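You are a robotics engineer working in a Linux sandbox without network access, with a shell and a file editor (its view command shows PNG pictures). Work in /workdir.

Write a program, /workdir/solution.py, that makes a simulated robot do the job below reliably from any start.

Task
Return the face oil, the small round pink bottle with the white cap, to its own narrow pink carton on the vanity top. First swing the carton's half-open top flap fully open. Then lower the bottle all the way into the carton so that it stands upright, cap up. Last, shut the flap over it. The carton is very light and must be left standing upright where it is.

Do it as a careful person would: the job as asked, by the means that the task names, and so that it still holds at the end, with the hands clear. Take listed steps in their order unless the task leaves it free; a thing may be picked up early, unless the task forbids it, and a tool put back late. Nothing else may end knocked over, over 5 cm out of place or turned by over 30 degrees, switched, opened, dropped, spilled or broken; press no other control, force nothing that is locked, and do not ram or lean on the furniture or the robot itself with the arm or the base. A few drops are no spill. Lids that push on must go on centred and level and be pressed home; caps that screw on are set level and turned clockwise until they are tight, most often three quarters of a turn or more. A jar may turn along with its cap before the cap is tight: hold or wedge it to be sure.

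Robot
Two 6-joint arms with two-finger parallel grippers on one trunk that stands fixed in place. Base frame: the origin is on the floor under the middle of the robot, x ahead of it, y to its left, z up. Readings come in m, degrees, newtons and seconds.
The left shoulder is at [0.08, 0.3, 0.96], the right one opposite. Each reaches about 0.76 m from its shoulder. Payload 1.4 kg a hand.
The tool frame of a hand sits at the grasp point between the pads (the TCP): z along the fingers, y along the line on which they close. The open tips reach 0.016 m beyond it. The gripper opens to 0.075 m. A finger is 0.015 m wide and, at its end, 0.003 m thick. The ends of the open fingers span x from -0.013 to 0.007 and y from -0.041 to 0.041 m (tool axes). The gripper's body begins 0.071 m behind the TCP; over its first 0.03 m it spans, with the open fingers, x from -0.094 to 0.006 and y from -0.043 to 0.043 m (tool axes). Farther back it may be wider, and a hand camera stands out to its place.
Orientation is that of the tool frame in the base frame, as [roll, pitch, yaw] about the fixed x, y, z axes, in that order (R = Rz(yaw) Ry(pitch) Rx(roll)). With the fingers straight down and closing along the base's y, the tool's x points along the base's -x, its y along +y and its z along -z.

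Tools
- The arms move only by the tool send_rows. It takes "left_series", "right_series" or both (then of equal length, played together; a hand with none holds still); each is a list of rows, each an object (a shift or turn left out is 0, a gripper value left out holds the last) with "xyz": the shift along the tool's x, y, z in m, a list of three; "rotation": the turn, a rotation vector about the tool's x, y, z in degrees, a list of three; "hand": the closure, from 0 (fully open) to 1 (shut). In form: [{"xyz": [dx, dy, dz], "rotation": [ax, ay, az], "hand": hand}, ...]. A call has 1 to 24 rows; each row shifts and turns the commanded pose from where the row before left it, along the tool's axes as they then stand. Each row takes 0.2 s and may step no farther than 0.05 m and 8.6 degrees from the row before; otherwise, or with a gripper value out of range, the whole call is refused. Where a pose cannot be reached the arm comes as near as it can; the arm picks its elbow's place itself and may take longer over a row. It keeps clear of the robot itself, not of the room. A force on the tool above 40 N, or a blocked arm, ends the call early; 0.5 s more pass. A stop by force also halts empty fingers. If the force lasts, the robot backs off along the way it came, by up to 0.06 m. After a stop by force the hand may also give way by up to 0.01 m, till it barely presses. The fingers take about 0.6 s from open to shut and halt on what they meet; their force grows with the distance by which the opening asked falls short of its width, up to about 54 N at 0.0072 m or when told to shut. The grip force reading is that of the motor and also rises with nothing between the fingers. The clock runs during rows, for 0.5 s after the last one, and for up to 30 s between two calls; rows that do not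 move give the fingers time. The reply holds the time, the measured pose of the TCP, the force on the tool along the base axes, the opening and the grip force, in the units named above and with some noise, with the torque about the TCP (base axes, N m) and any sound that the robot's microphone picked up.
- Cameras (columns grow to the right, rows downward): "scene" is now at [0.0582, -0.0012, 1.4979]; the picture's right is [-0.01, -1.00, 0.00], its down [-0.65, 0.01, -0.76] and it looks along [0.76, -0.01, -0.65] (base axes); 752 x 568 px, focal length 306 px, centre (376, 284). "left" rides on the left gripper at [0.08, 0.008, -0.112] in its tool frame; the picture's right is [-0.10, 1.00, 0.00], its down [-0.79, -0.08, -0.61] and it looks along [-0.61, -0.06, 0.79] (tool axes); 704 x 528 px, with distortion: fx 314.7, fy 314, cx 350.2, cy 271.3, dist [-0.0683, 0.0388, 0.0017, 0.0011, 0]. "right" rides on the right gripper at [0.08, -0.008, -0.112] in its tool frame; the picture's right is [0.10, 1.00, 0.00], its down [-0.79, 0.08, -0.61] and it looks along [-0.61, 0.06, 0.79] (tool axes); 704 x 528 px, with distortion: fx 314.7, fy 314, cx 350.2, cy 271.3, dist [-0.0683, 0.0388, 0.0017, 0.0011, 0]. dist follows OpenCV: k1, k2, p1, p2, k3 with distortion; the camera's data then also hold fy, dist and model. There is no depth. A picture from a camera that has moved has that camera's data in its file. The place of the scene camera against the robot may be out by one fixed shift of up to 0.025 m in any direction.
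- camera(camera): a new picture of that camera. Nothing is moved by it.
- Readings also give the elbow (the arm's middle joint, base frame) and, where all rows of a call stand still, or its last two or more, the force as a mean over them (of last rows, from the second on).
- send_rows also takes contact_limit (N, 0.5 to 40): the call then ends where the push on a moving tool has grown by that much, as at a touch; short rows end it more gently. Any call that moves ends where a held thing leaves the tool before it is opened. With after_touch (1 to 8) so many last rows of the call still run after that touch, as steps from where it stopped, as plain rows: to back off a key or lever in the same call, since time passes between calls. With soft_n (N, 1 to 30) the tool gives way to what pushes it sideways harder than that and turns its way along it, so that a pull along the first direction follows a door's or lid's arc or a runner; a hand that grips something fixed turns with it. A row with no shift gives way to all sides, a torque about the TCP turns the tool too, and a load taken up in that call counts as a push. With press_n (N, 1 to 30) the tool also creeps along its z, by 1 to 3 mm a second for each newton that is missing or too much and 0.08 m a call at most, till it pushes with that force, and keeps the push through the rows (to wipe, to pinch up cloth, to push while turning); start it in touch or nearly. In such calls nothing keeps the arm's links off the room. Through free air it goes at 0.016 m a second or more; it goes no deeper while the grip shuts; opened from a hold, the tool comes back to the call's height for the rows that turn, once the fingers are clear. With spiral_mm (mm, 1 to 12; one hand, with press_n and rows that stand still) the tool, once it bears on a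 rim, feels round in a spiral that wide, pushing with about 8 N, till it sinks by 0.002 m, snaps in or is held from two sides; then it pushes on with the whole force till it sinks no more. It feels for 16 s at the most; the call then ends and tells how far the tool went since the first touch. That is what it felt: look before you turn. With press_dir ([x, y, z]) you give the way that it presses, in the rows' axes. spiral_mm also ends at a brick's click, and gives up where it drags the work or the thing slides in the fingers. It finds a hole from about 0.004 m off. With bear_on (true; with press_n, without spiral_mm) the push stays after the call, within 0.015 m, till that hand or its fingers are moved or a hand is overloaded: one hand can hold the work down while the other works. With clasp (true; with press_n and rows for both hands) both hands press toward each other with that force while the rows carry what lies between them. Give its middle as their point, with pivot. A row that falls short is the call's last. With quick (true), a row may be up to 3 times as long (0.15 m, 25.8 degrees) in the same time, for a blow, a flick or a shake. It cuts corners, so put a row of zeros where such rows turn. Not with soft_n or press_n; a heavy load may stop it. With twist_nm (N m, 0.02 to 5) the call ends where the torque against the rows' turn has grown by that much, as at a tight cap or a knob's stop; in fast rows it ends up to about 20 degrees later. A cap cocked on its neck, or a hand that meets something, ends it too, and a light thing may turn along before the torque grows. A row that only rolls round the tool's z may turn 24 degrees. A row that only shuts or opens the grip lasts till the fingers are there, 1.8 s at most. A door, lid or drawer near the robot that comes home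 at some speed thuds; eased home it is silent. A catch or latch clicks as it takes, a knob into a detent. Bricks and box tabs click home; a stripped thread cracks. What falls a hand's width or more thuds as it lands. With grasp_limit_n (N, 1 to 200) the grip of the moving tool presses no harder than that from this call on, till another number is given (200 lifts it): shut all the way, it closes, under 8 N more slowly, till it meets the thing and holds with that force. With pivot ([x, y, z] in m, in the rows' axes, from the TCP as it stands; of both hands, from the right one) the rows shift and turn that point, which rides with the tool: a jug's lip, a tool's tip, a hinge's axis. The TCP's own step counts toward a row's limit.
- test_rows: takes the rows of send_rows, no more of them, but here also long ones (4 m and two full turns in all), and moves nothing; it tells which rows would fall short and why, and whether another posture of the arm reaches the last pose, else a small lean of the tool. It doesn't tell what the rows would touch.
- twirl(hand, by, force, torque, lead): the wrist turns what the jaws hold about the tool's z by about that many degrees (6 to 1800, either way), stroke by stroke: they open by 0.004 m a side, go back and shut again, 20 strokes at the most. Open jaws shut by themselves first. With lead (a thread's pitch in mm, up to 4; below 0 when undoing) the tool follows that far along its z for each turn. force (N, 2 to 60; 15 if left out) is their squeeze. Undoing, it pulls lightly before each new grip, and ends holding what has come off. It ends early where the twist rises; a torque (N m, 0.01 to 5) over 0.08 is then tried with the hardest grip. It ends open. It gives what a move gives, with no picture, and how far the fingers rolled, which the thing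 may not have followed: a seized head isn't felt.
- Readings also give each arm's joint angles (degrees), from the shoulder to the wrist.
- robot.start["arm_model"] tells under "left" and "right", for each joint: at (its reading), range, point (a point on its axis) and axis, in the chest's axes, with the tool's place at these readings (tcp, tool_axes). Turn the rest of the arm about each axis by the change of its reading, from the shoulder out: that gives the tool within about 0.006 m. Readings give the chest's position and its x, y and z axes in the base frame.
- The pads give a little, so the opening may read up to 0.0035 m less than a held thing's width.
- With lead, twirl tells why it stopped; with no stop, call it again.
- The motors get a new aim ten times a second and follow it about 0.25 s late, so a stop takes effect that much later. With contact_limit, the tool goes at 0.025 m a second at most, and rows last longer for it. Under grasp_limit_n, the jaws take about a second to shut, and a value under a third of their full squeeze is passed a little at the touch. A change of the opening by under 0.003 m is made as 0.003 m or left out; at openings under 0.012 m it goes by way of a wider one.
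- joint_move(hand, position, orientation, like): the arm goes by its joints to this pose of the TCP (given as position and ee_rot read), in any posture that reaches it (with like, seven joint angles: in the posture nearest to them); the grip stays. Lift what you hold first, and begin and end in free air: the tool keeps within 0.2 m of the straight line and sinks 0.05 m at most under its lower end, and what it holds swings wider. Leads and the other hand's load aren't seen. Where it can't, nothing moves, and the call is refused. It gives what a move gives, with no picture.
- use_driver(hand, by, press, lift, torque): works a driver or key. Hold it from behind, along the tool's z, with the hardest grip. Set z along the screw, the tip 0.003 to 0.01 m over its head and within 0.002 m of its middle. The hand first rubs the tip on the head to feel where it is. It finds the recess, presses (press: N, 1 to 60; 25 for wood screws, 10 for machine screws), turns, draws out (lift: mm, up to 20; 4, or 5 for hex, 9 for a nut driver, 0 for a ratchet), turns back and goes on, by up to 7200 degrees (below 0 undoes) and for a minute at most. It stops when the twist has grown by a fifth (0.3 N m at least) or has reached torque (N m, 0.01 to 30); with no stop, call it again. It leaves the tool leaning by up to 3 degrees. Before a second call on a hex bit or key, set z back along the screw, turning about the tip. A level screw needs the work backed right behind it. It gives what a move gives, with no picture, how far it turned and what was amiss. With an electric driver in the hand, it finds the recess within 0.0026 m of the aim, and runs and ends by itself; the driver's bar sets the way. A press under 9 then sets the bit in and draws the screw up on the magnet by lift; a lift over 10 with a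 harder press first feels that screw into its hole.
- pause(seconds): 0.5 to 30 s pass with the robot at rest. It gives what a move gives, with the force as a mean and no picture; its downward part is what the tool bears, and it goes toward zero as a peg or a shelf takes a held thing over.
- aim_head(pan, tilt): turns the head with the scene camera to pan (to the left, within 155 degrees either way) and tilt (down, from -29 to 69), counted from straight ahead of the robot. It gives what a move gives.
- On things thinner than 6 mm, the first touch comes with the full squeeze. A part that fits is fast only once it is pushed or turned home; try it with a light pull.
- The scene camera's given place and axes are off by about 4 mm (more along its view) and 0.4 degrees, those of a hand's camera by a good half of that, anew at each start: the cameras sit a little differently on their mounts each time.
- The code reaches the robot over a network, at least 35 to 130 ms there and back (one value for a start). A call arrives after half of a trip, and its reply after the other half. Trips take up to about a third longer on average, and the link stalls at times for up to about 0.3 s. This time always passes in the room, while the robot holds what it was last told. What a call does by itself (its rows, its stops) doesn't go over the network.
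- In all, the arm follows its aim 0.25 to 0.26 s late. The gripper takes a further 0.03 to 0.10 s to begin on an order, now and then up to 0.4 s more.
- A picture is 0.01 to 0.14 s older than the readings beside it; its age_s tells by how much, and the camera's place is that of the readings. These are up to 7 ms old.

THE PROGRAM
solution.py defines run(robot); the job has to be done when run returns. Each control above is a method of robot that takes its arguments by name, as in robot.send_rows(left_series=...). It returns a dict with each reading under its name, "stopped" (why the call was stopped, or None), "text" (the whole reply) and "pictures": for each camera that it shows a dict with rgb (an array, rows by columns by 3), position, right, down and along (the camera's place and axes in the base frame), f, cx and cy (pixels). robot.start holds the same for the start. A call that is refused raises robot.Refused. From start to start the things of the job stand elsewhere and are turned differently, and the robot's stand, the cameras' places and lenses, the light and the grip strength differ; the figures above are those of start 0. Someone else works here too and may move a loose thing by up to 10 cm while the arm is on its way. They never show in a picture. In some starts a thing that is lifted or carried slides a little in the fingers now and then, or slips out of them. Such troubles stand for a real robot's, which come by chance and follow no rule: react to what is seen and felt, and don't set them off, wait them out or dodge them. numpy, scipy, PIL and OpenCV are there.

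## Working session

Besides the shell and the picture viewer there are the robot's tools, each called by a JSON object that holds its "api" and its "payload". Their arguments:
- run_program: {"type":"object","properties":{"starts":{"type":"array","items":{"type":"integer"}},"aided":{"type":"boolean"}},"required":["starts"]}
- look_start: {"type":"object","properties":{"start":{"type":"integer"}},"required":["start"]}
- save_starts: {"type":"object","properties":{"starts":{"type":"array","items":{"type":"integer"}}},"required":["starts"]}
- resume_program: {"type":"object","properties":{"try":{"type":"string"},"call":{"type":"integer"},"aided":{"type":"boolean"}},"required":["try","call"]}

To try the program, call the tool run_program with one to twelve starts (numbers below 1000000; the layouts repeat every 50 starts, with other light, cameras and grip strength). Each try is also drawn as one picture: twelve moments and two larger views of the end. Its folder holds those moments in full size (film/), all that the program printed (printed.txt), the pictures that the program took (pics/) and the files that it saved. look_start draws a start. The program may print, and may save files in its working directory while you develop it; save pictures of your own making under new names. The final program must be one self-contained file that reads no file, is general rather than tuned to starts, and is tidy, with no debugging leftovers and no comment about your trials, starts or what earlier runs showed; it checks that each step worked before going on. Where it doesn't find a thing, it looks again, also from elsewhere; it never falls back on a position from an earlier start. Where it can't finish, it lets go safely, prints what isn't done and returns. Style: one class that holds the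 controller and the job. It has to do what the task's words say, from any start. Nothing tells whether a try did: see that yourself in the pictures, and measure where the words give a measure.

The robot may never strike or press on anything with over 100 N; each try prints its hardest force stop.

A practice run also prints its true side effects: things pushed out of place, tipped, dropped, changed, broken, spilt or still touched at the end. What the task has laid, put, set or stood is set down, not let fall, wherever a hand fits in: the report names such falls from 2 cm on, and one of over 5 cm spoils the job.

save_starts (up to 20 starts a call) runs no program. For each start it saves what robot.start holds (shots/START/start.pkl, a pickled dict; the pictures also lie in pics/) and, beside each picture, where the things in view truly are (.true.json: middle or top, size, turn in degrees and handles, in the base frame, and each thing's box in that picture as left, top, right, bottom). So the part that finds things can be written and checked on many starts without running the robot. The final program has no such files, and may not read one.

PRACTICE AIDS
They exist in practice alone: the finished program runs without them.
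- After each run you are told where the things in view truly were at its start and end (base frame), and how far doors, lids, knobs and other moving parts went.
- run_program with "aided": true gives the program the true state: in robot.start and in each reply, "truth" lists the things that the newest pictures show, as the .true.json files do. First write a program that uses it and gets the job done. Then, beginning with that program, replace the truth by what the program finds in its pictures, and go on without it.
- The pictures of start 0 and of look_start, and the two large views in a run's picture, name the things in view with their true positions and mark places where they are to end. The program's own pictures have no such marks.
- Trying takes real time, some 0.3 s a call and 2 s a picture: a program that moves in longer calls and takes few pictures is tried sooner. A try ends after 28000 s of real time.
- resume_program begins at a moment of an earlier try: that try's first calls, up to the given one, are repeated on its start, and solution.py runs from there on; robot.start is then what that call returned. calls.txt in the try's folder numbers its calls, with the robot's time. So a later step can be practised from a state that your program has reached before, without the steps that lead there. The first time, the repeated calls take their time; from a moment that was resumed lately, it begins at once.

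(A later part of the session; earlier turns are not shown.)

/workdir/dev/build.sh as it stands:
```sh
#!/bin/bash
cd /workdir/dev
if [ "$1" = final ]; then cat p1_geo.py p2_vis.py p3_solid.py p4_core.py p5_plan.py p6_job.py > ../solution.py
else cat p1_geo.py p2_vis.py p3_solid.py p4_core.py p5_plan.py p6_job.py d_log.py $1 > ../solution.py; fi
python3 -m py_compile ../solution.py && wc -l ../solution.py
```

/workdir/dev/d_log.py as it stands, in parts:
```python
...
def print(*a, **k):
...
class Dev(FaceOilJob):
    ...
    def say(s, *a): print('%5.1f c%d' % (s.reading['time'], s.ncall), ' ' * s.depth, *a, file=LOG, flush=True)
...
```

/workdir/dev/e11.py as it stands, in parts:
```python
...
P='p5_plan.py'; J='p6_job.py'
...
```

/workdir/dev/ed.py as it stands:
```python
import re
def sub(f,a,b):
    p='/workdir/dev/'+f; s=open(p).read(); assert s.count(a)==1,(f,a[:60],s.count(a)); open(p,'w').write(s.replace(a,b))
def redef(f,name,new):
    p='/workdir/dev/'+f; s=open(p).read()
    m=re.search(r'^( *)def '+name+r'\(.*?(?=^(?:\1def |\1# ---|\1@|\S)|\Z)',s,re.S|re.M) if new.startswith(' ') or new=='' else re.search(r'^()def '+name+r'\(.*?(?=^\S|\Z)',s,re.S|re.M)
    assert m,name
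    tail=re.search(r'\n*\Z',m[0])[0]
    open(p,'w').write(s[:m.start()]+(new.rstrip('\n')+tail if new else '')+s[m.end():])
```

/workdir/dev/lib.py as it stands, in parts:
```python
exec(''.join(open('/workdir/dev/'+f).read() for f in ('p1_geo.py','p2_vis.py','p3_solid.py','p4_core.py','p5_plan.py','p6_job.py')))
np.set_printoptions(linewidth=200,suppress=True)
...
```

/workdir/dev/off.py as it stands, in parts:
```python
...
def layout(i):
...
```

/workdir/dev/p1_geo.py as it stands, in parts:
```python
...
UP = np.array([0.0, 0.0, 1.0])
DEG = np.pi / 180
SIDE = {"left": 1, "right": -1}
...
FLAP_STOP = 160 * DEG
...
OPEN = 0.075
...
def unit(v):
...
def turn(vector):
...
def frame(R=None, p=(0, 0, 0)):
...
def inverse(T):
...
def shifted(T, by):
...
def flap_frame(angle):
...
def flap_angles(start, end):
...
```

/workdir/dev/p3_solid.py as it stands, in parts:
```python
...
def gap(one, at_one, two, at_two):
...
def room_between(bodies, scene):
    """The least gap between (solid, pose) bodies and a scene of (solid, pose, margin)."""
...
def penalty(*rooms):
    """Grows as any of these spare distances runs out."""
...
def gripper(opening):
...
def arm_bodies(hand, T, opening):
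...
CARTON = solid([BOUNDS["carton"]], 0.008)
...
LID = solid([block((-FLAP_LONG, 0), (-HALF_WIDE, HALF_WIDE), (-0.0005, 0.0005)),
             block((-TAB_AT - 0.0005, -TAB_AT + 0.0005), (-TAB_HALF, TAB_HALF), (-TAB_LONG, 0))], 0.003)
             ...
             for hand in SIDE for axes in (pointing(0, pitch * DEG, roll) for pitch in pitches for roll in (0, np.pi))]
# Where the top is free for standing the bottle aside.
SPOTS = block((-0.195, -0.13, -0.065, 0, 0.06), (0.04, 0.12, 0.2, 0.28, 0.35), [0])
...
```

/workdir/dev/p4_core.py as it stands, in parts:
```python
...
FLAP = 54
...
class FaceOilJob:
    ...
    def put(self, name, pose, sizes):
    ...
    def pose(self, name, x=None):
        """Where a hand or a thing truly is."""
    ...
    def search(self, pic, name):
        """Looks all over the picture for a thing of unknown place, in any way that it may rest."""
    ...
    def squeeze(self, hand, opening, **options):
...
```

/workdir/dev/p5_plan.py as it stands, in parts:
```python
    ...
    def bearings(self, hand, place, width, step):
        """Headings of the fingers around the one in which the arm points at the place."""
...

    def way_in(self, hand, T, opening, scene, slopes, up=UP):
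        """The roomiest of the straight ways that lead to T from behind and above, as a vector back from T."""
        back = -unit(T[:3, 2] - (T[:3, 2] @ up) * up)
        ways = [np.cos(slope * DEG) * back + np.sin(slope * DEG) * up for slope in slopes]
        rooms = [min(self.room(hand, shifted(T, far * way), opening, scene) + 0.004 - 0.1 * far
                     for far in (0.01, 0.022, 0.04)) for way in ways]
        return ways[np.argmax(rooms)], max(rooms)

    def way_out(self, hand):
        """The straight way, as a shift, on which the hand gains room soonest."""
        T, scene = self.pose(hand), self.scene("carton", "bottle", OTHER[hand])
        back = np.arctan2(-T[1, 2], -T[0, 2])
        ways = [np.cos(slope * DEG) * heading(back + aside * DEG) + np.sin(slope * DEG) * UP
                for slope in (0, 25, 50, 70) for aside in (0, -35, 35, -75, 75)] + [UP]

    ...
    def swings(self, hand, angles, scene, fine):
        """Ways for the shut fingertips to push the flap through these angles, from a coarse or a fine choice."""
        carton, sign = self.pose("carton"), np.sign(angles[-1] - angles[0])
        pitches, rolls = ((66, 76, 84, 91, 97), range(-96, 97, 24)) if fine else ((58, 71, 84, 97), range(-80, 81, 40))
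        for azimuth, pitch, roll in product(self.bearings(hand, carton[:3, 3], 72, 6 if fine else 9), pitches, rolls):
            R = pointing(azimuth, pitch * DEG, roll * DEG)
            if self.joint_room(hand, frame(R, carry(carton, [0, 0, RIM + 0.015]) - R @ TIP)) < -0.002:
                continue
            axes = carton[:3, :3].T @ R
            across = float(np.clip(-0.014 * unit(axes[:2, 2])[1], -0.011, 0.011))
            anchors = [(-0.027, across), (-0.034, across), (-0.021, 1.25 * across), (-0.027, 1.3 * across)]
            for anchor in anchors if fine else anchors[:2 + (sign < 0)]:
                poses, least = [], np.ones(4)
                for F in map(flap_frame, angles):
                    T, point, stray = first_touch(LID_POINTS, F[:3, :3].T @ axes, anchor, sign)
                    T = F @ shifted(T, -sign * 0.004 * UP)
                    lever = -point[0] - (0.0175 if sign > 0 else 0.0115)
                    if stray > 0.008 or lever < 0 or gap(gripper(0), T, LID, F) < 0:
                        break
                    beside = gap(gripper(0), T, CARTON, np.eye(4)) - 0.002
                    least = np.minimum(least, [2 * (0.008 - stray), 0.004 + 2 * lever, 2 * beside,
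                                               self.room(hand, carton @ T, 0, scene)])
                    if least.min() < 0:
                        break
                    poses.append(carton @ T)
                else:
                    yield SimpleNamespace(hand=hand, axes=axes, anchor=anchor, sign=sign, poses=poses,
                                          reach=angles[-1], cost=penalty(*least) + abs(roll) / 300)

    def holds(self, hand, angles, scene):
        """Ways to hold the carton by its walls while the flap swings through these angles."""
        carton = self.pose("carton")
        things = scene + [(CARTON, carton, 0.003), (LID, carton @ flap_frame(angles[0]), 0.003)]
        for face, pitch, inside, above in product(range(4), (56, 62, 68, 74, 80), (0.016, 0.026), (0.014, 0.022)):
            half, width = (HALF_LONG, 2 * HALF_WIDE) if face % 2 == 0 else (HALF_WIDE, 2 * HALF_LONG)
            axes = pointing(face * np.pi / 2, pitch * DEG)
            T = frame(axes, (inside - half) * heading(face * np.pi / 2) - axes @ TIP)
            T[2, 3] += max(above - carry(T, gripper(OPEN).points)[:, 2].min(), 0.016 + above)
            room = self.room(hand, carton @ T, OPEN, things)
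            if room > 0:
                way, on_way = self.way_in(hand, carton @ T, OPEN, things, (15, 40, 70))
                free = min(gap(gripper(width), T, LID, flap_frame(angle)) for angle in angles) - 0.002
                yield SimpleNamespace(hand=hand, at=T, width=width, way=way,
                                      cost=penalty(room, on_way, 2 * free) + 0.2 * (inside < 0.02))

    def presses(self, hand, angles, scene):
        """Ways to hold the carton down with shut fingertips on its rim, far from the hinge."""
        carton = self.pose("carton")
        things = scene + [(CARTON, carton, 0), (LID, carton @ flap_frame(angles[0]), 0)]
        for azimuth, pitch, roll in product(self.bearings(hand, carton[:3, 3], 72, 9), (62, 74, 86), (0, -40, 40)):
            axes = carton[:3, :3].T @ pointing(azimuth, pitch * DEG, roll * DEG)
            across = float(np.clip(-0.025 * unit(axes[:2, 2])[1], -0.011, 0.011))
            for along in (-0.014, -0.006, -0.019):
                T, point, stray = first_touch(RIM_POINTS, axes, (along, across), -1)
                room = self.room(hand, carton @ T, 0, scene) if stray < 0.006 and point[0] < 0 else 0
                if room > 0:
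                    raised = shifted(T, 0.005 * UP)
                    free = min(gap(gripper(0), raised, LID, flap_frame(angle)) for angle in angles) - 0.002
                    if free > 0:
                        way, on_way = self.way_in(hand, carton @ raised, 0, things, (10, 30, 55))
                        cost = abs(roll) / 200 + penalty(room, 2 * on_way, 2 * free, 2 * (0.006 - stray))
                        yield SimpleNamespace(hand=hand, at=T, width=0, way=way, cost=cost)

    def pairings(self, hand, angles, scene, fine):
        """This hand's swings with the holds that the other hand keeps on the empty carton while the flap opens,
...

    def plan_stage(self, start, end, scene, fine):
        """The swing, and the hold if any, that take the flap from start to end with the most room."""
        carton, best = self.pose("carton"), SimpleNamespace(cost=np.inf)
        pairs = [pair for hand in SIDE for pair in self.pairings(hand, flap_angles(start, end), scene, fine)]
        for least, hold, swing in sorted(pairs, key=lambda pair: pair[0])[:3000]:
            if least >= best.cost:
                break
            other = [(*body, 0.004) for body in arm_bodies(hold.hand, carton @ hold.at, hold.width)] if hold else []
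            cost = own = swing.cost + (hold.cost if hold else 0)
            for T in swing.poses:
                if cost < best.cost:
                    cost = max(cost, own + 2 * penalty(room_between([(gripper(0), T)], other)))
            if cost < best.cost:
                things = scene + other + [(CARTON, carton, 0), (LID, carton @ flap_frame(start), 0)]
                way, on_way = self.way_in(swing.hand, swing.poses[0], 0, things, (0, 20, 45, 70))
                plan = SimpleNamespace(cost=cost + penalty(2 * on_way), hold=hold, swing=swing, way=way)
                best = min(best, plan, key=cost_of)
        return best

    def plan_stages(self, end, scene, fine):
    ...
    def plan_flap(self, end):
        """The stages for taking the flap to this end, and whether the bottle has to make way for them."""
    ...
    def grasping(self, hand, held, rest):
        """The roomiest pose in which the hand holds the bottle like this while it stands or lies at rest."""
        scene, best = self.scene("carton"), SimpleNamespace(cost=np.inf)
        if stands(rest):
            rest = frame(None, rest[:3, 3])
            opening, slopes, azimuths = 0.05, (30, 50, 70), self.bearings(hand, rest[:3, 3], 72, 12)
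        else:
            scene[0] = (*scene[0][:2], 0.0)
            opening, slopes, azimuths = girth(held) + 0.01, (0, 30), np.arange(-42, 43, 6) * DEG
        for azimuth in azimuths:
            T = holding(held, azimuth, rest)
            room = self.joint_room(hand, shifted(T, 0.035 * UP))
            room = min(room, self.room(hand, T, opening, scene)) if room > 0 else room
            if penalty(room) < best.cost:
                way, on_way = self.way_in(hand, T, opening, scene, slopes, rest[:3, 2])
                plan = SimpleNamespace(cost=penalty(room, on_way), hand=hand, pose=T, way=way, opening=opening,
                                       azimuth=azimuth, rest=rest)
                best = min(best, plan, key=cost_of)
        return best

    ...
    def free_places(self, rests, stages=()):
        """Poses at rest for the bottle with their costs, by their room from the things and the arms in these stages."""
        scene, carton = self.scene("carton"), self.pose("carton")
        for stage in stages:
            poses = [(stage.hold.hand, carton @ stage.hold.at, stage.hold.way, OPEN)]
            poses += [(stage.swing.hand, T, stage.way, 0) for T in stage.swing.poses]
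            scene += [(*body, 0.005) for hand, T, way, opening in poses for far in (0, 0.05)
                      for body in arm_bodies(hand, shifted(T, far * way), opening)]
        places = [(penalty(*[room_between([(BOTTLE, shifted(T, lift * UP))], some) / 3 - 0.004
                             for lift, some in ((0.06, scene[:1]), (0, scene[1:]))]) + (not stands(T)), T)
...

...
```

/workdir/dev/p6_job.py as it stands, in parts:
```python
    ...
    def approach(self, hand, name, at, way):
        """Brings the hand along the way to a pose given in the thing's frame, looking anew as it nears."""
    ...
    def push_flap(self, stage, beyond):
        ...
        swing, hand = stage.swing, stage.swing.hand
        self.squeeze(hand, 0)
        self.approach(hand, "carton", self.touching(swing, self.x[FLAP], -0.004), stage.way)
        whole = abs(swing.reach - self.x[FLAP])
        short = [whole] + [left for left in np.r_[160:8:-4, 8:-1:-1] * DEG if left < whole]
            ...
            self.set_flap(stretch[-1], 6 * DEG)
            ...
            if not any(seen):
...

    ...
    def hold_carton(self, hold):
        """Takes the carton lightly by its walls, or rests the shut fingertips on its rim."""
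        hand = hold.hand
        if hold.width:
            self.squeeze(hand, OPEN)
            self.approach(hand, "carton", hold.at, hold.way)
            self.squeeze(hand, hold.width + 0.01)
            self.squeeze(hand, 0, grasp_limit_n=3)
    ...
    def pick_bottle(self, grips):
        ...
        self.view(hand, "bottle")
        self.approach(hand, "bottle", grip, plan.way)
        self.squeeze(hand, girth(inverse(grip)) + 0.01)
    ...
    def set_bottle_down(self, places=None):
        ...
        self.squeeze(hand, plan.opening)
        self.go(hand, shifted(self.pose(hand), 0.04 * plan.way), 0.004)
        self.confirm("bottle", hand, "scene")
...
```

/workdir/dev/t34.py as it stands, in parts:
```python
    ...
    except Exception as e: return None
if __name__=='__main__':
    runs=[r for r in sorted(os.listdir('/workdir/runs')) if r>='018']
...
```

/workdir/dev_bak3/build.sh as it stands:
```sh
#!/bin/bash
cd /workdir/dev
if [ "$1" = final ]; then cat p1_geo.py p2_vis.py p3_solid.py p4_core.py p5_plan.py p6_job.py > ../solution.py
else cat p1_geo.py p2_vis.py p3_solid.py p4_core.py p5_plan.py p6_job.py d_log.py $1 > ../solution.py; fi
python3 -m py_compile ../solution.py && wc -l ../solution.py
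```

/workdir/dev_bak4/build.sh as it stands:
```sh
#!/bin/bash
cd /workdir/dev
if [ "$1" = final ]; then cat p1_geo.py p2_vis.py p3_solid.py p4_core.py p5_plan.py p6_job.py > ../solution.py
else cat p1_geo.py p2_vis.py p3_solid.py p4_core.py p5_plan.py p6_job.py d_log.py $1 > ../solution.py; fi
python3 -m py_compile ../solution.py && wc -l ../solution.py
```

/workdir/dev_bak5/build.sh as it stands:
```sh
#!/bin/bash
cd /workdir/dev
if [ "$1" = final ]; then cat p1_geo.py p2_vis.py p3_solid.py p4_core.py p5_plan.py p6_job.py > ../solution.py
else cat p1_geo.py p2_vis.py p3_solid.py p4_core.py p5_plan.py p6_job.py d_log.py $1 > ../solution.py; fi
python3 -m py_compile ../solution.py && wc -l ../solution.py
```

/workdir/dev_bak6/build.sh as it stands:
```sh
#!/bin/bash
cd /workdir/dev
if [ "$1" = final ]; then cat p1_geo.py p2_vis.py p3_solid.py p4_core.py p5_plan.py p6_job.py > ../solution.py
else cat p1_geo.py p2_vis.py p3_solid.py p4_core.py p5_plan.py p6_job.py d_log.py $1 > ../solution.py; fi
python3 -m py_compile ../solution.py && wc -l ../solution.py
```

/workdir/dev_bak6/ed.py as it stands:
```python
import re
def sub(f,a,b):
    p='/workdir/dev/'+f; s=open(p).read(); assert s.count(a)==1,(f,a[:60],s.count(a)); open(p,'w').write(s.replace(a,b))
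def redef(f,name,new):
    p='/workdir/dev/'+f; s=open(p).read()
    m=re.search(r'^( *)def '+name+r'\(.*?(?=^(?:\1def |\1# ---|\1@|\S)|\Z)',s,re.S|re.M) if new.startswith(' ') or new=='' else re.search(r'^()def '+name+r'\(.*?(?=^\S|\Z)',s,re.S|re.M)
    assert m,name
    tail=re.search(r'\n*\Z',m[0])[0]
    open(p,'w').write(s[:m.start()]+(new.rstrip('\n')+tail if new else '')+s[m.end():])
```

View /workdir/m.png

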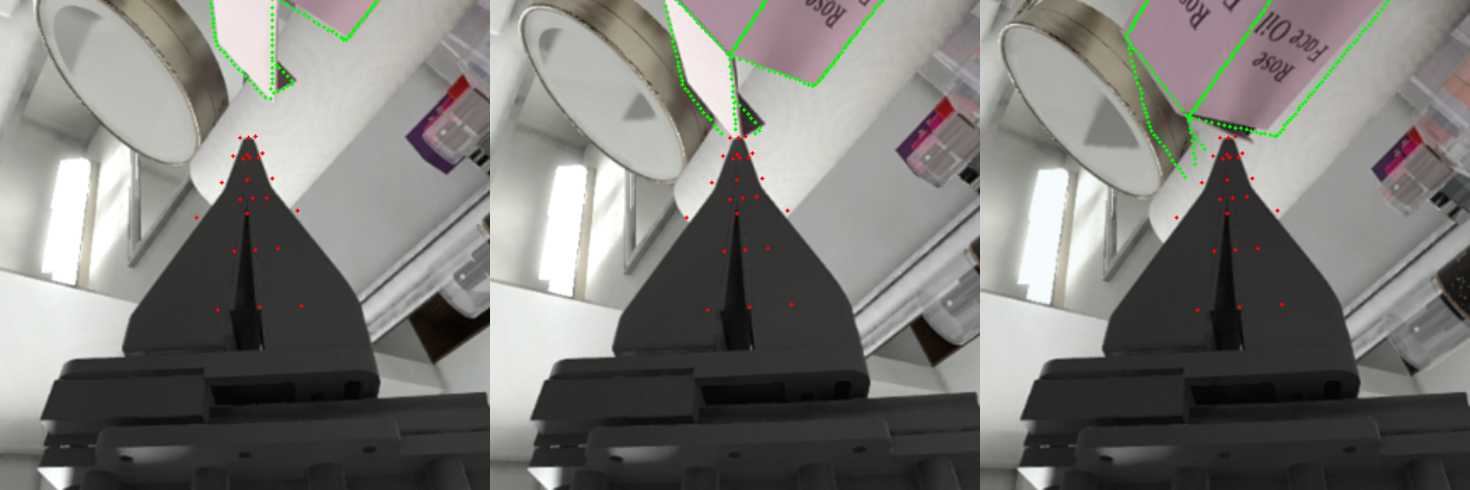

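```bash
cd /workdir/dev; cat > t37.py <<'EOF'
from off import *
from multiprocessing import Pool
import sys
def one(i):
    s=layout(i%50); t=time.time(); s.opening=lambda h:OPEN
    if i>=50:
        g=np.random.default_rng(i); d=np.r_[g.normal(0,.007,2),0]
        for n in ('carton','bottle'): s.put(n,shifted(s.pose(n),d)@frame(turn(g.normal(0,.02)*UP)),[1e-3]*6)
        s.roll.pixel=s.roll.pixel+g.normal(0,3,2); s.x[FLAP]=45.6*DEG
    try: stages,crowded=s.plan_flap(FLAP_STOP)
    except RuntimeError: return '%3d FAIL %.0fs'%(i,time.time()-t)
    C=s.pose('carton'); o='%3d %s'%(i,'PARK' if crowded else '    '); a=s.x[FLAP]
    for k in stages:
        F=C@flap_frame(a); h=k.hold; T=C@(h.at if h.width else shifted(h.at,.005*UP))
        def prof(T,way,op): 
            g=[gap(gripper(op),shifted(T,f*way),LID,F) for f in np.arange(0,.041,.002)]; c=[gap(gripper(op),shifted(T,f*way),CARTON,C) for f in np.arange(0,.041,.002)]
            return 'lid %4.1f@%2d car %4.1f'%(min(g)*1e3,2*np.argmin(g),min(c)*1e3)
        o+=' | %3.0f c%.1f %s %s  swing %s'%(k.swing.reach/DEG,k.cost,'grip ' if h.width else 'press',prof(T,h.way,OPEN if h.width else 0),prof(k.swing.poses[0],k.way,0)); a=k.swing.reach
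    return o+' %.0fs'%(time.time()-t)
if __name__=='__main__':
    a=[int(i) for i in sys.argv[1:] if ':' not in i]+[k for i in sys.argv[1:] if ':' in i for k in range(*map(int,i.split(':')))]
    with Pool(2) as P:
        for o in P.imap(one,a): print(o,flush=True)
EOF
timeout 570 python3 t37.py 0:50 > t37a.out; cat t37a.out
```

```text
  0      | 160 c1.6 press lid  5.3@ 0 car  5.0  swing lid  2.7@ 0 car  4.9 8s
  1      | 102 c2.3 grip  lid 18.5@ 0 car 18.5  swing lid  2.0@ 0 car  5.9 | 160 c0.6 press lid 18.4@ 0 car  4.8  swing lid  2.8@ 0 car 26.4 9s
  2      | 160 c1.4 press lid  5.7@ 0 car  4.9  swing lid  3.1@ 2 car  5.5 8s
  3      | 102 c1.9 grip  lid 18.5@ 4 car 18.5  swing lid  3.7@ 0 car  4.2 | 160 c0.6 press lid 28.7@ 0 car  5.0  swing lid  2.6@ 0 car 27.9 13s
  4      | 160 c2.0 grip  lid 11.0@ 2 car 15.5  swing lid  0.7@14 car  5.1 3s
  5      | 160 c2.0 grip  lid 21.2@ 0 car 18.5  swing lid  2.8@ 0 car  5.5 5s
  6      | 160 c1.4 grip  lid 21.2@ 2 car 18.5  swing lid  3.0@ 0 car  5.5 7s
  7      | 160 c1.5 grip  lid 18.5@40 car 18.5  swing lid  2.7@ 0 car  5.4 6s
  8      | 160 c3.3 press lid  6.2@ 0 car  4.4  swing lid  2.8@ 2 car  4.0 4s
  9      | 160 c2.6 press lid  6.8@ 6 car  3.9  swing lid  3.1@ 2 car  5.5 3s
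 10      | 102 c1.8 grip  lid 18.5@ 2 car 18.5  swing lid  3.7@ 0 car  5.0 | 160 c1.0 press lid 24.4@ 4 car  3.9  swing lid  2.5@ 0 car 25.6 9s
 11      | 160 c1.5 grip  lid 21.2@ 2 car 18.5  swing lid  3.0@ 0 car  5.5 7s
 12      | 102 c2.2 grip  lid 18.5@ 0 car 18.5  swing lid  2.2@ 0 car  6.1 | 160 c0.6 press lid 17.1@ 0 car  4.8  swing lid  2.8@ 0 car 26.4 9s
 13      |  84 c2.6 grip  lid 18.5@ 0 car 18.5  swing lid  3.9@ 0 car  4.3 | 160 c1.0 press lid 10.5@ 4 car  4.6  swing lid  0.8@ 0 car 19.6 12s
 14      | 160 c1.6 press lid  5.7@ 0 car  4.9  swing lid  1.6@ 0 car  6.2 7s
 15      | 160 c1.7 grip  lid 21.2@ 0 car 18.5  swing lid  3.1@ 2 car  5.5 5s
 16      | 160 c1.9 press lid  4.9@ 0 car  4.5  swing lid  2.8@ 0 car  6.2 6s
 17      | 102 c2.1 grip  lid 18.5@ 4 car 18.5  swing lid  1.4@ 0 car  6.5 | 160 c0.7 press lid 29.7@ 0 car  4.4  swing lid  2.6@ 0 car 27.9 9s
 18      | 160 c1.7 press lid  5.6@ 0 car  5.0  swing lid  1.2@ 0 car  7.3 5s
 19 PARK | 102 c2.0 grip  lid 18.5@ 2 car 18.5  swing lid  3.8@ 0 car  4.0 | 160 c0.6 press lid 31.4@ 0 car  4.9  swing lid  2.3@ 0 car 27.8 30s
 20      | 160 c2.7 press lid  6.8@ 6 car  4.1  swing lid  0.9@14 car  5.5 4s
 21      | 160 c1.6 grip  lid 21.2@ 8 car 18.5  swing lid  3.2@ 2 car  5.4 6s
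 22      | 160 c2.7 press lid -0.9@18 car  4.2  swing lid  3.1@ 2 car  5.5 3s
 23      | 102 c1.8 grip  lid 18.5@16 car 18.5  swing lid  3.9@ 0 car  4.3 | 160 c0.6 press lid 30.4@ 0 car  4.9  swing lid  2.4@ 0 car 28.1 12s
 24      | 160 c2.3 press lid  6.9@ 4 car  4.9  swing lid  3.1@ 2 car  5.5 6s
 25      | 102 c2.8 grip  lid 18.5@26 car 18.5  swing lid  1.8@ 0 car  5.5 | 160 c1.0 press lid 12.4@24 car  3.0  swing lid  2.6@ 0 car 26.9 6s
 26      | 160 c2.7 press lid  4.9@ 0 car  4.5  swing lid  3.0@ 0 car  4.4 4s
 27 PARK | 102 c4.2 grip  lid 18.5@ 2 car 18.5  swing lid  1.5@ 0 car  4.1 | 160 c1.4 press lid 12.8@16 car  4.6  swing lid  2.0@ 0 car 30.6 24s
 28 PARK |  84 c3.3 grip  lid 18.5@32 car 18.5  swing lid -0.8@14 car  4.5 | 160 c0.9 press lid  7.4@ 4 car  4.5  swing lid  2.8@ 2 car 18.1 16s
 29      | 160 c1.8 grip  lid 18.5@22 car 18.5  swing lid  3.1@ 2 car  5.5 5s
 30      | 160 c2.8 press lid  2.0@ 8 car  4.0  swing lid  3.3@ 2 car  5.4 2s
 31      | 160 c1.6 grip  lid 21.2@ 0 car 18.5  swing lid  3.1@ 2 car  5.5 6s
 32      | 160 c2.5 press lid  3.2@ 0 car  4.3  swing lid  1.2@ 0 car  6.6 2s
 33      |  84 c2.8 grip  lid 18.5@ 2 car 18.5  swing lid  2.9@12 car  4.4 | 160 c1.5 press lid 16.3@ 0 car  3.5  swing lid  1.2@ 0 car 19.9 36s
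 34      | 160 c2.4 press lid  6.4@ 0 car  3.7  swing lid  3.1@ 2 car  5.5 5s
 35      | 160 c2.4 press lid  6.5@ 0 car  3.7  swing lid  3.1@ 2 car  5.5 5s
 36      | 160 c1.9 press lid  6.2@ 0 car  4.4  swing lid  2.7@ 0 car  6.0 7s
 37      | 160 c2.1 press lid  6.7@ 4 car  5.0  swing lid  3.4@ 0 car  4.5 5s
 38      | 160 c2.7 press lid  4.2@ 0 car  4.2  swing lid  2.9@ 2 car  4.1 3s
 39      | 160 c2.0 press lid  3.8@ 0 car  4.8  swing lid  3.3@ 2 car  5.4 7s
 40 PARK | 102 c2.3 grip  lid 18.5@ 6 car 18.5  swing lid  2.9@ 0 car  5.2 | 160 c1.1 press lid 17.2@ 2 car  4.6  swing lid  1.5@ 0 car 30.0 20s
 41      | 160 c1.4 press lid  5.1@ 0 car  5.0  swing lid  3.2@ 2 car  5.4 8s
 42      | 160 c1.6 press lid  5.5@ 0 car  5.0  swing lid  1.7@ 0 car  6.0 7s
 43      | 160 c2.2 press lid  4.1@ 0 car  4.6  swing lid  2.4@ 2 car  7.1 5s
 44      | 160 c2.9 press lid  2.1@ 0 car  4.4  swing lid  0.8@14 car  5.5 1s
 45      | 102 c2.1 grip  lid 18.5@ 2 car 18.5  swing lid  2.3@ 0 car  6.4 | 160 c0.6 press lid 29.2@ 0 car  5.0  swing lid  2.7@ 0 car 26.5 10s
 46 PARK | 160 c3.7 press lid  4.6@ 0 car  4.9  swing lid  3.2@ 0 car  3.5 58s
 47 PARK | 102 c2.9 grip  lid 18.5@ 0 car 18.5  swing lid  3.1@ 2 car  5.5 | 160 c0.6 press lid 20.9@ 0 car  4.8  swing lid  2.6@ 0 car 26.5 31s
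 48      | 160 c2.6 press lid  5.5@14 car  4.4  swing lid  3.8@ 0 car  4.5 5s
 49      | 160 c1.5 press lid  5.5@ 0 car  5.0  swing lid  2.1@ 0 car  6.4 7s
```

```bash
cd /workdir/runs; python3 - <<'EOF'
import glob,re,numpy as np
M={}
for f in sorted(glob.glob('02[5-9]_*/say.txt')+glob.glob('03*/say.txt')):
    L=open(f).read().split('\n'); ctx=None
    for i,l in enumerate(L):
        m=re.search(r'>> (hold_carton|push_flap|pick_bottle)',l)
        if m: ctx=m[1]; k=0; continue
        if ctx and ' go ' in l and k<3:
            v=np.array(re.search(r'miss \[(.*?)\]',l)[1].split(),float); M.setdefault((ctx,k),[]).append(v); k+=1
for k,v in sorted(M.items()):
    v=np.array(v); n=np.linalg.norm(v,axis=1); print(k,len(v),'mean',v.mean(0).round(1),'sd',v.std(0).round(1),'norm p50 %.1f p90 %.1f max %.1f'%(*np.percentile(n,[50,90]),n.max()))
EOF
```

```text
('hold_carton', 0) 36 mean [-0.2  0.1  0.6] sd [0.9 0.8 1.7] norm p50 2.1 p90 2.8 max 4.4
('hold_carton', 1) 36 mean [-0.2 -0.   0.6] sd [0.8 0.8 1.6] norm p50 1.5 p90 3.2 max 4.7
('hold_carton', 2) 36 mean [ 0.  -0.1  0.4] sd [0.6 0.5 1.1] norm p50 1.2 p90 2.0 max 2.9
('pick_bottle', 0) 61 mean [-0.   0.2  0.4] sd [0.9 1.  1.5] norm p50 1.7 p90 3.2 max 4.5
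('pick_bottle', 1) 61 mean [-0.1  0.2  0.4] sd [0.7 0.6 1.3] norm p50 1.2 p90 2.6 max 4.5
('pick_bottle', 2) 61 mean [0.  0.2 0.5] sd [0.9 0.7 1.2] norm p50 1.4 p90 2.4 max 4.3
('push_flap', 0) 57 mean [-0.2  0.  -0.1] sd [0.8 0.6 1.7] norm p50 1.4 p90 3.0 max 5.8
('push_flap', 1) 57 mean [-0.1  0.   0.2] sd [0.6 0.6 1.5] norm p50 1.2 p90 2.4 max 5.6
('push_flap', 2) 57 mean [-0.1  0.1 -0.1] sd [0.7 0.6 1.3] norm p50 1.1 p90 2.3 max 5.2
```

```bash
cd /workdir/dev; python3 - <<'EOF'
from ed import *
redef('p5_plan.py','way_in','''    def way_in(self, hand, T, opening, scene, slopes, up=UP):
        """The roomiest of the straight ways that lead to T from behind and above, as a vector back from T with
        its cost; shut fingers may also come in from aside."""
        back, best = -unit(T[:3, 2] - (T[:3, 2] @ up) * up), SimpleNamespace(cost=np.inf)
        for aside, slope in product((0,) if opening else (0, -25, 25), slopes):
            way = np.cos(slope * DEG) * turn(aside * DEG * up) @ back + np.sin(slope * DEG) * up
            far, room, cost = 0.004, 0, abs(aside) / 250
            while far < 0.04 and cost < best.cost:
                far = min(far + max(room, 0.004), 0.04)
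                room = self.room(hand, shifted(T, far * way), opening, scene) + 0.004 - 0.1 * far
                cost += penalty(2 * room) / 2
            best = min(best, SimpleNamespace(cost=cost, way=way), key=cost_of)
        return best
''')
sub('p5_plan.py','''            if room > 0:
                way, on_way = self.way_in(hand, carton @ T, OPEN, things, (15, 40, 70))
                free = min(gap(gripper(width), T, LID, flap_frame(angle)) for angle in angles) - 0.002
                yield SimpleNamespace(hand=hand, at=T, width=width, way=way,
                                      cost=penalty(room, on_way, 2 * free) + 0.2 * (inside < 0.02))
''','''            if room > 0:
                free = min(gap(gripper(width), T, LID, flap_frame(angle)) for angle in angles) - 0.002
                yield SimpleNamespace(hand=hand, at=T, width=width, before=T, opening=OPEN, entry=None,
                                      cost=penalty(room, 2 * free) + 0.2 * (inside < 0.02))
''')
sub('p5_plan.py','''        things = scene + [(CARTON, carton, 0), (LID, carton @ flap_frame(angles[0]), 0)]
        for azimuth, pitch, roll in product(self.bearings(hand, carton[:3, 3], 72, 9), (62''','''        for azimuth, pitch, roll in product(self.bearings(hand, carton[:3, 3], 72, 9), (62''')
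sub('p5_plan.py','''                    if free > 0:
                        way, on_way = self.way_in(hand, carton @ raised, 0, things, (10, 30, 55))
                        cost = abs(roll) / 200 + penalty(room, 2 * on_way, 2 * free, 2 * (0.006 - stray))
                        yield SimpleNamespace(hand=hand, at=T, width=0, way=way, cost=cost)
''','''                    yield SimpleNamespace(hand=hand, at=T, width=0, before=raised, opening=0, entry=None,
                                          cost=abs(roll) / 200 + penalty(room, 2 * free, 2 * (0.006 - stray)))
''')
redef('p5_plan.py','plan_stage','''    def plan_stage(self, start, end, scene, fine):
        """The swing, and the hold if any, that take the flap from start to end with the most room."""
        carton, best = self.pose("carton"), SimpleNamespace(cost=np.inf)
        things = scene + [(CARTON, carton, 0), (LID, carton @ flap_frame(start), 0.005)]
        pairs = [pair for hand in SIDE for pair in self.pairings(hand, flap_angles(start, end), scene, fine)]
        for cost, hold, swing in sorted(pairs, key=lambda pair: pair[0])[:20000]:
            for part in filter(None, (hold, swing)):
                if cost < best.cost:
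                    part.entry = part.entry or self.way_in(part.hand, carton @ part.before, part.opening, things, SLOPES)
                    cost += part.entry.cost
            if hold and cost < best.cost:
                other = [(*body, 0.004) for body in arm_bodies(hold.hand, carton @ hold.at, hold.width)]
                cost = own = swing.cost + swing.entry.cost + hold.cost + hold.entry.cost
                for T in swing.poses + [shifted(swing.poses[0], far * swing.entry.way) for far in (0.02, 0.04)]:
                    if cost < best.cost:
                        cost = max(cost, own + 2 * penalty(room_between([(gripper(0), T)], other)))
            best = min(best, SimpleNamespace(cost=cost, hold=hold, swing=swing), key=cost_of)
        return best
''')
sub('p5_plan.py','''                    yield SimpleNamespace(hand=hand, axes=axes, anchor=anchor, sign=sign, poses=poses,
                                          reach=angles[-1], cost=penalty(*least) + abs(roll) / 300)
''','''                    yield SimpleNamespace(hand=hand, axes=axes, anchor=anchor, sign=sign, poses=poses, reach=angles[-1],
                                          before=inverse(carton) @ poses[0], opening=0, entry=None,
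                                          cost=penalty(*least) + abs(roll) / 300)
''')
sub('p5_plan.py','''                way, on_way = self.way_in(hand, T, opening, scene, slopes, rest[:3, 2])
                plan = SimpleNamespace(cost=penalty(room, on_way), hand=hand, pose=T, way=way, opening=opening,
                                       azimuth=azimuth, rest=rest)
''','''                entry = self.way_in(hand, T, opening, scene, slopes, rest[:3, 2])
                plan = SimpleNamespace(cost=penalty(room) + entry.cost, hand=hand, pose=T, entry=entry, opening=opening,
                                       azimuth=azimuth, rest=rest)
''')
sub('p5_plan.py','''carton @ stage.hold.at, stage.hold.way, OPEN)]''','''carton @ stage.hold.at, stage.hold.entry.way, OPEN)]''')
sub('p5_plan.py','''T, stage.way, 0) for T''','''T, stage.swing.entry.way, 0) for T''')
sub('p3_solid.py','''# Where the top is free''','''# How steeply, in degrees, a hand may come in to the carton.
SLOPES = (20, 0, 40, 65)
# Where the top is free''')
sub('p6_job.py','''-0.004), stage.way)''','''-0.004), swing.entry.way)''')
sub('p6_job.py','''        hand = hold.hand
        if hold.width:
            self.squeeze(hand, OPEN)
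            self.approach(hand, "carton", hold.at, hold.way)
''','''        hand = hold.hand
        self.squeeze(hand, hold.opening)
        self.approach(hand, "carton", hold.before, hold.entry.way)
        if hold.width:
''')
sub('p6_job.py','''            self.squeeze(hand, 0)
            self.approach(hand, "carton", shifted(hold.at, 0.005 * UP), hold.way)
''','')
sub('p6_job.py','grip, plan.way)','grip, plan.entry.way)')
sub('p6_job.py','0.04 * plan.way)','0.04 * plan.entry.way)')
EOF
sed -i 's/prof(T,h.way,/prof(T,h.entry.way,/; s/k.way,0))/k.swing.entry.way,0))/' t37.py; grep -n "\.way" p*.py | cut -c1-140; timeout 570 python3 t37.py 0:50 > t37b.out; cat t37b.out
```

```text
p5_plan.py:204:                    part.entry = part.entry or self.way_in(part.hand, carton @ part.before, part.opening, things, SLOPES)
p5_plan.py:209:                for T in swing.poses + [shifted(swing.poses[0], far * swing.entry.way) for far in (0.02, 0.04)]:
p5_plan.py:270:                entry = self.way_in(hand, T, opening, scene, slopes, rest[:3, 2])
p5_plan.py:297:            poses = [(stage.hold.hand, carton @ stage.hold.at, stage.hold.entry.way, OPEN)]
p5_plan.py:298:            poses += [(stage.swing.hand, T, stage.swing.entry.way, 0) for T in stage.swing.poses]
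p6_job.py:14:            self.go(hand, shifted(self.pose(hand), self.way_out(hand)))
p6_job.py:72:        self.approach(hand, "carton", self.touching(swing, self.x[FLAP], -0.004), swing.entry.way)
p6_job.py:95:        self.approach(hand, "carton", hold.before, hold.entry.way)
p6_job.py:135:        self.approach(hand, "bottle", grip, plan.entry.way)
p6_job.py:160:        self.go(hand, shifted(self.pose(hand), 0.04 * plan.entry.way), 0.004)
  0      | 160 c1.8 press lid  5.3@ 0 car  4.7  swing lid  2.7@ 0 car  4.9 6s
  1      | 102 c2.5 grip  lid 18.5@ 0 car 18.5  swing lid  2.0@ 0 car  5.8 | 160 c0.7 press lid 18.4@ 0 car  4.8  swing lid  2.8@ 0 car 26.4 8s
  2      | 160 c1.7 press lid  5.7@ 0 car  4.7  swing lid  3.3@ 0 car  4.4 6s
  3      | 102 c1.9 grip  lid 18.5@ 6 car 18.5  swing lid  3.7@ 0 car  3.0 | 160 c0.8 press lid 28.7@ 0 car  5.0  swing lid  2.6@ 0 car 27.9 10s
  4      | 160 c2.7 grip  lid 10.9@ 2 car 15.5  swing lid  2.8@ 0 car  3.5 3s
  5      | 160 c2.3 grip  lid 21.2@ 0 car 18.5  swing lid  2.8@ 0 car  5.5 4s
  6      | 160 c1.6 grip  lid 21.2@ 0 car 18.5  swing lid  3.0@ 0 car  4.3 4s
  7      | 160 c1.6 grip  lid 21.2@30 car 18.5  swing lid  2.7@ 0 car  4.2 4s
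  8      | 160 c3.6 press lid  6.2@ 0 car  4.4  swing lid  3.2@ 0 car  4.0 12s
  9      | 160 c2.8 press lid  7.0@ 0 car  3.9  swing lid  3.3@ 0 car  4.4 2s
 10      | 102 c1.8 grip  lid 18.5@ 2 car 18.5  swing lid  3.7@ 0 car  3.8 | 160 c1.2 press lid 24.5@ 4 car  3.9  swing lid  2.5@ 0 car 25.6 6s
 11      | 160 c1.7 grip  lid 21.2@ 0 car 18.5  swing lid  3.0@ 0 car  4.2 4s
 12      | 102 c2.5 grip  lid 18.5@ 0 car 18.5  swing lid  2.2@ 0 car  6.1 | 160 c0.7 press lid 17.1@ 0 car  4.8  swing lid  2.8@ 0 car 22.5 8s
 13      |  84 c2.8 grip  lid 18.5@ 0 car 18.5  swing lid  3.9@ 0 car  4.3 | 160 c1.5 press lid 10.5@ 0 car  4.6  swing lid  0.8@ 0 car 19.6 22s
 14      | 160 c1.9 press lid  5.7@ 0 car  4.7  swing lid  1.6@ 0 car  6.2 5s
 15      | 160 c1.9 grip  lid 21.2@ 0 car 18.5  swing lid  3.1@ 2 car  5.5 3s
 16      | 160 c2.3 press lid  4.9@ 0 car  4.5  swing lid  2.8@ 0 car  6.2 5s
 17      | 102 c2.2 grip  lid 18.5@ 6 car 18.5  swing lid  1.4@ 0 car  6.5 | 160 c0.9 press lid 29.7@ 0 car  4.4  swing lid  2.6@ 0 car 27.9 8s
 18      | 160 c1.9 press lid  5.6@ 0 car  4.7  swing lid  2.5@ 0 car  5.9 4s
 19 PARK | 102 c2.0 grip  lid 18.5@ 2 car 18.5  swing lid  3.8@ 0 car  4.0 | 160 c0.8 press lid 31.4@ 0 car  4.9  swing lid  2.3@ 0 car 27.8 24s
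 20      | 160 c3.3 press lid  6.9@ 0 car  4.1  swing lid  3.0@ 0 car  5.5 3s
 21      | 160 c1.8 grip  lid 21.2@ 8 car 18.5  swing lid  3.3@ 0 car  4.6 4s
 22      | 102 c2.8 grip  lid 18.5@12 car 18.5  swing lid  2.7@ 0 car  3.1 | 160 c0.8 press lid 22.2@ 0 car  4.8  swing lid  3.0@ 0 car 25.9 12s
 23      | 102 c1.8 grip  lid 18.5@22 car 18.5  swing lid  3.7@ 0 car  3.4 | 160 c0.8 press lid 30.4@ 0 car  4.9  swing lid  2.7@ 0 car 27.0 11s
 24      | 160 c2.5 press lid  7.0@ 0 car  4.7  swing lid  3.3@ 0 car  4.4 5s
 25      | 102 c3.2 grip  lid 18.5@ 2 car 18.5  swing lid  1.8@ 0 car  5.5 | 160 c1.1 press lid 13.8@ 0 car  3.0  swing lid  2.3@ 0 car 27.8 28s
 26      | 160 c3.1 press lid  4.9@ 0 car  4.5  swing lid  3.0@ 0 car  4.4 3s
 27 PARK | 102 c4.5 grip  lid 18.5@24 car 18.5  swing lid  1.5@ 0 car  4.1 | 160 c1.6 press lid 14.6@ 2 car  4.6  swing lid  2.0@ 0 car 30.6 20s
 28 PARK |  84 c4.5 grip  lid 18.5@32 car 18.5  swing lid  1.6@ 0 car  3.4 | 160 c1.2 press lid  7.9@ 0 car  4.5  swing lid  2.5@ 0 car 21.1 30s
 29      | 160 c2.0 grip  lid 21.2@ 0 car 18.5  swing lid  3.3@ 0 car  4.4 4s
 30      | 160 c3.7 press lid  2.5@ 0 car  3.7  swing lid  3.2@ 0 car  4.3 9s
 31      | 160 c1.7 grip  lid 21.2@ 0 car 18.5  swing lid  3.3@ 0 car  4.4 4s
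 32      | 160 c3.1 press lid  3.2@ 0 car  4.3  swing lid  1.2@ 0 car  6.6 2s
 33      |  84 c3.0 grip  lid 18.5@10 car 18.5  swing lid  3.6@ 0 car  3.5 | 160 c2.2 press lid 19.7@34 car  4.2  swing lid  2.1@ 0 car 21.3 51s
 34      | 160 c2.6 press lid  5.6@ 0 car  4.7  swing lid  2.7@ 0 car  4.2 4s
 35      | 160 c2.6 press lid  6.5@ 0 car  2.8  swing lid  3.2@ 0 car  4.3 4s
 36      | 160 c2.1 press lid  6.8@ 0 car  4.5  swing lid  2.7@ 0 car  6.0 5s
 37      | 160 c2.5 grip  lid 10.9@ 2 car 15.5  swing lid  3.6@ 0 car  6.7 4s
 38      | 160 c3.3 press lid  2.7@ 0 car  4.6  swing lid  3.3@ 0 car  4.5 3s
 39      | 160 c2.3 press lid  4.8@ 0 car  3.6  swing lid  3.2@ 0 car  4.3 5s
 40 PARK | 102 c2.5 grip  lid 18.5@ 0 car 18.5  swing lid  2.9@ 0 car  5.2 | 160 c1.2 press lid 17.2@ 2 car  4.6  swing lid  1.5@ 0 car 30.0 16s
 41      | 160 c1.7 press lid  5.1@ 0 car  4.7  swing lid  3.3@ 0 car  4.6 6s
 42      | 160 c1.9 press lid  5.5@ 0 car  4.7  swing lid  2.7@ 0 car  4.4 5s
 43      | 160 c2.6 press lid  4.1@ 0 car  4.4  swing lid  1.4@ 0 car  6.5 5s
 44 PARK | 160 c3.5 press lid  2.1@ 0 car  4.1  swing lid  2.8@ 0 car  4.2 37s
 45      | 102 c2.4 grip  lid 18.5@ 2 car 18.5  swing lid  2.3@ 0 car  6.4 | 160 c0.8 press lid 29.2@ 0 car  5.0  swing lid  2.7@ 0 car 26.5 9s
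 46      | 160 c4.7 press lid  4.7@ 0 car  4.7  swing lid  2.8@ 0 car  2.9 52s
 47 PARK | 102 c3.1 grip  lid 18.5@ 0 car 18.5  swing lid  3.1@ 2 car  5.5 | 160 c0.8 press lid 20.9@ 0 car  4.8  swing lid  2.7@ 0 car 23.8 30s
 48      | 160 c2.7 press lid  6.5@ 0 car  4.0  swing lid  3.8@ 0 car  3.8 4s
 49      | 160 c1.8 press lid  5.5@ 0 car  4.7  swing lid  2.6@ 0 car  4.3 6s
```

```bash
cd /workdir/dev; python3 - <<'EOF'
from ed import *
sub('p5_plan.py','''                    part.entry = part.entry or self.way_in(part.hand, carton @ part.before, part.opening, things, SLOPES)
''','''                    part.entry = part.entry or self.way_in(part.hand, carton @ part.before, part.opening, things)
''')
sub('p5_plan.py','scene, slopes, up=UP):','scene, slopes=(20, 0, 40, 65), up=UP):')
sub('p3_solid.py','''# How steeply, in degrees, a hand may come in to the carton.
SLOPES = (20, 0, 40, 65)
''','')
sub('p5_plan.py','''        for cost, hold, swing in sorted(pairs, key=lambda pair: pair[0])[:20000]:
''','''        for cost, hold, swing in sorted(pairs, key=lambda pair: pair[0]):
''')
EOF
(python3 mock.py 0:50 > mock0.out 2>&1; python3 mock.py 200:300 > mock1.out 2>&1) & sleep 575; cat mock0.out | cut -c1-120
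```

```text
  0 ok n68 jr10.4 room11.3() f2.4 drop13 f1.7 13s
  1 ok n89 jr10.4 room3.3() f4.4 f1.3 drop16 f1.4 29s
  2 ok n67 jr10.4 room15.3() f2.3 drop13 f1.5 14s
  3 ok n83 jr5.1 room10.0() f3.9 f1.4 drop13 f1.4 31s
  4 ok n69 jr10.4 room6.9() f3.3 drop16 f1.4 19s
  5 ok n65 jr10.4 room10.0() f2.9 drop15 f1.5 14s
  6 ok n66 jr10.4 room10.0() f2.2 drop16 f1.5 14s
  7 ok n68 jr10.4 room10.0() f2.2 drop13 f1.5 16s
  8 ok n67 jr10.4 room6.5() f4.2 drop15 f1.4 24s
  9 ok n68 jr10.4 room7.0() f3.4 drop14 f1.5 11s
 10 ok n85 jr10.4 room10.0() f4.2 f1.8 drop14 f1.4 22s
 11 ok n67 jr1.8 room10.0() f2.3 drop14 f1.5 12s
 12 ok n91 jr2.2 room5.6() f4.5 f1.3 drop16 f1.4 31s
 13 ok n85 jr10.4 room3.0() f5.4 f5.1 f2.1 drop16 f1.5 45s
 14 ok n73 jr1.8 room10.8() f2.5 drop13 f1.9 14s
 15 ok n69 jr10.4 room10.0() f2.5 drop16 f1.7 11s
 16 ok n72 jr10.4 room11.0() f2.9 drop13 f1.8 13s
 17 ok n90 jr10.4 room7.5() f4.3 f1.5 drop15 f1.5 30s
 18 ok n67 jr10.4 room11.8() f2.5 drop13 f1.9 10s
 19 ok n97 jr10.4 room9.9() finf f4.0 PARK f4.0 f1.4 drop16 f1.4 63s
 20 ok n65 jr10.4 room6.9() f3.9 drop15 f1.5 14s
 21 ok n65 jr10.4 room8.7() f2.4 drop15 f1.6 11s
 22 ok n85 jr10.4 room1.8() f4.8 f1.4 drop16 f1.4 36s
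 23 ok n87 jr10.4 room10.0() f3.9 f1.4 drop13 f1.4 31s
 24 ok n67 jr10.4 room7.6() f3.1 drop14 f1.5 15s
 25 ok n87 jr8.4 room7.1() f5.5 f4.9 f1.7 drop15 f1.4 47s
 26 ok n75 jr1.8 room8.7() f3.7 drop13 f1.4 18s
 27 ok n103 jr10.4 room0.8() finf f7.3 PARK f7.3 f7.3 f2.2 drop17 f1.4 61s
 28 ok n104 jr2.2 room0.0() finf f6.9 PARK f6.9 f6.9 f1.8 drop17 f1.4 100s
 29 ok n65 jr1.5 room10.0() f2.6 drop16 f1.5 16s
 30 ok n71 jr2.3 room17.3() f4.3 drop13 f1.4 26s
 31 ok n63 jr10.4 room8.5() f2.3 drop13 f1.5 14s
 32 ok n72 jr10.1 room14.4() f3.7 drop14 f1.4 19s
 33 ok n85 jr10.4 room3.0() f6.4 f6.0 f2.8 drop18 f1.4 70s
 34 ok n69 jr10.4 room4.6() f3.2 drop13 f1.4 16s
 35 ok n69 jr10.4 room7.3() f3.2 drop13 f1.5 16s
 36 ok n66 jr10.4 room4.9() f2.7 drop13 f3.4 9s
 37 ok n64 jr10.4 room9.0() f3.1 drop15 f1.8 11s
 38 ok n68 jr10.4 room14.5() f3.9 drop13 f1.4 19s
 39 ok n66 jr10.4 room16.5() f2.9 drop13 f1.5 14s
 40 ok n98 jr1.8 room3.8() finf f5.0 PARK f5.0 f1.8 drop14 f1.4 39s
 41 ok n67 jr10.4 room14.8() f2.3 drop15 f1.6 12s
 42 ok n67 jr10.4 room8.6() f2.5 drop13 f1.5 13s
 43 ok n71 jr1.8 room7.9() f3.2 drop16 f2.3 11s
```

```bash
cd /workdir/dev; sleep 150; tail -6 mock0.out | cut -c1-120; ./build.sh
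```

```text
 44 ok n82 jr10.4 room10.7() f5.3 f4.1 PARK f4.1 drop16 f1.4 65s
 45 ok n85 jr10.4 room4.6() f4.5 f1.4 drop15 f1.4 36s
 46 ok n68 jr10.4 room0.5() f5.3 f4.6 drop15 f1.5 61s
 47 ok n106 jr10.4 room0.2() f8.6 f5.1 PARK f5.1 f1.4 drop16 f1.4 60s
 48 ok n76 jr1.8 room4.4() f3.3 drop13 f1.6 17s
 49 ok n66 jr10.4 room10.2() f2.4 drop14 f1.9 13s
1827 ../solution.py
```

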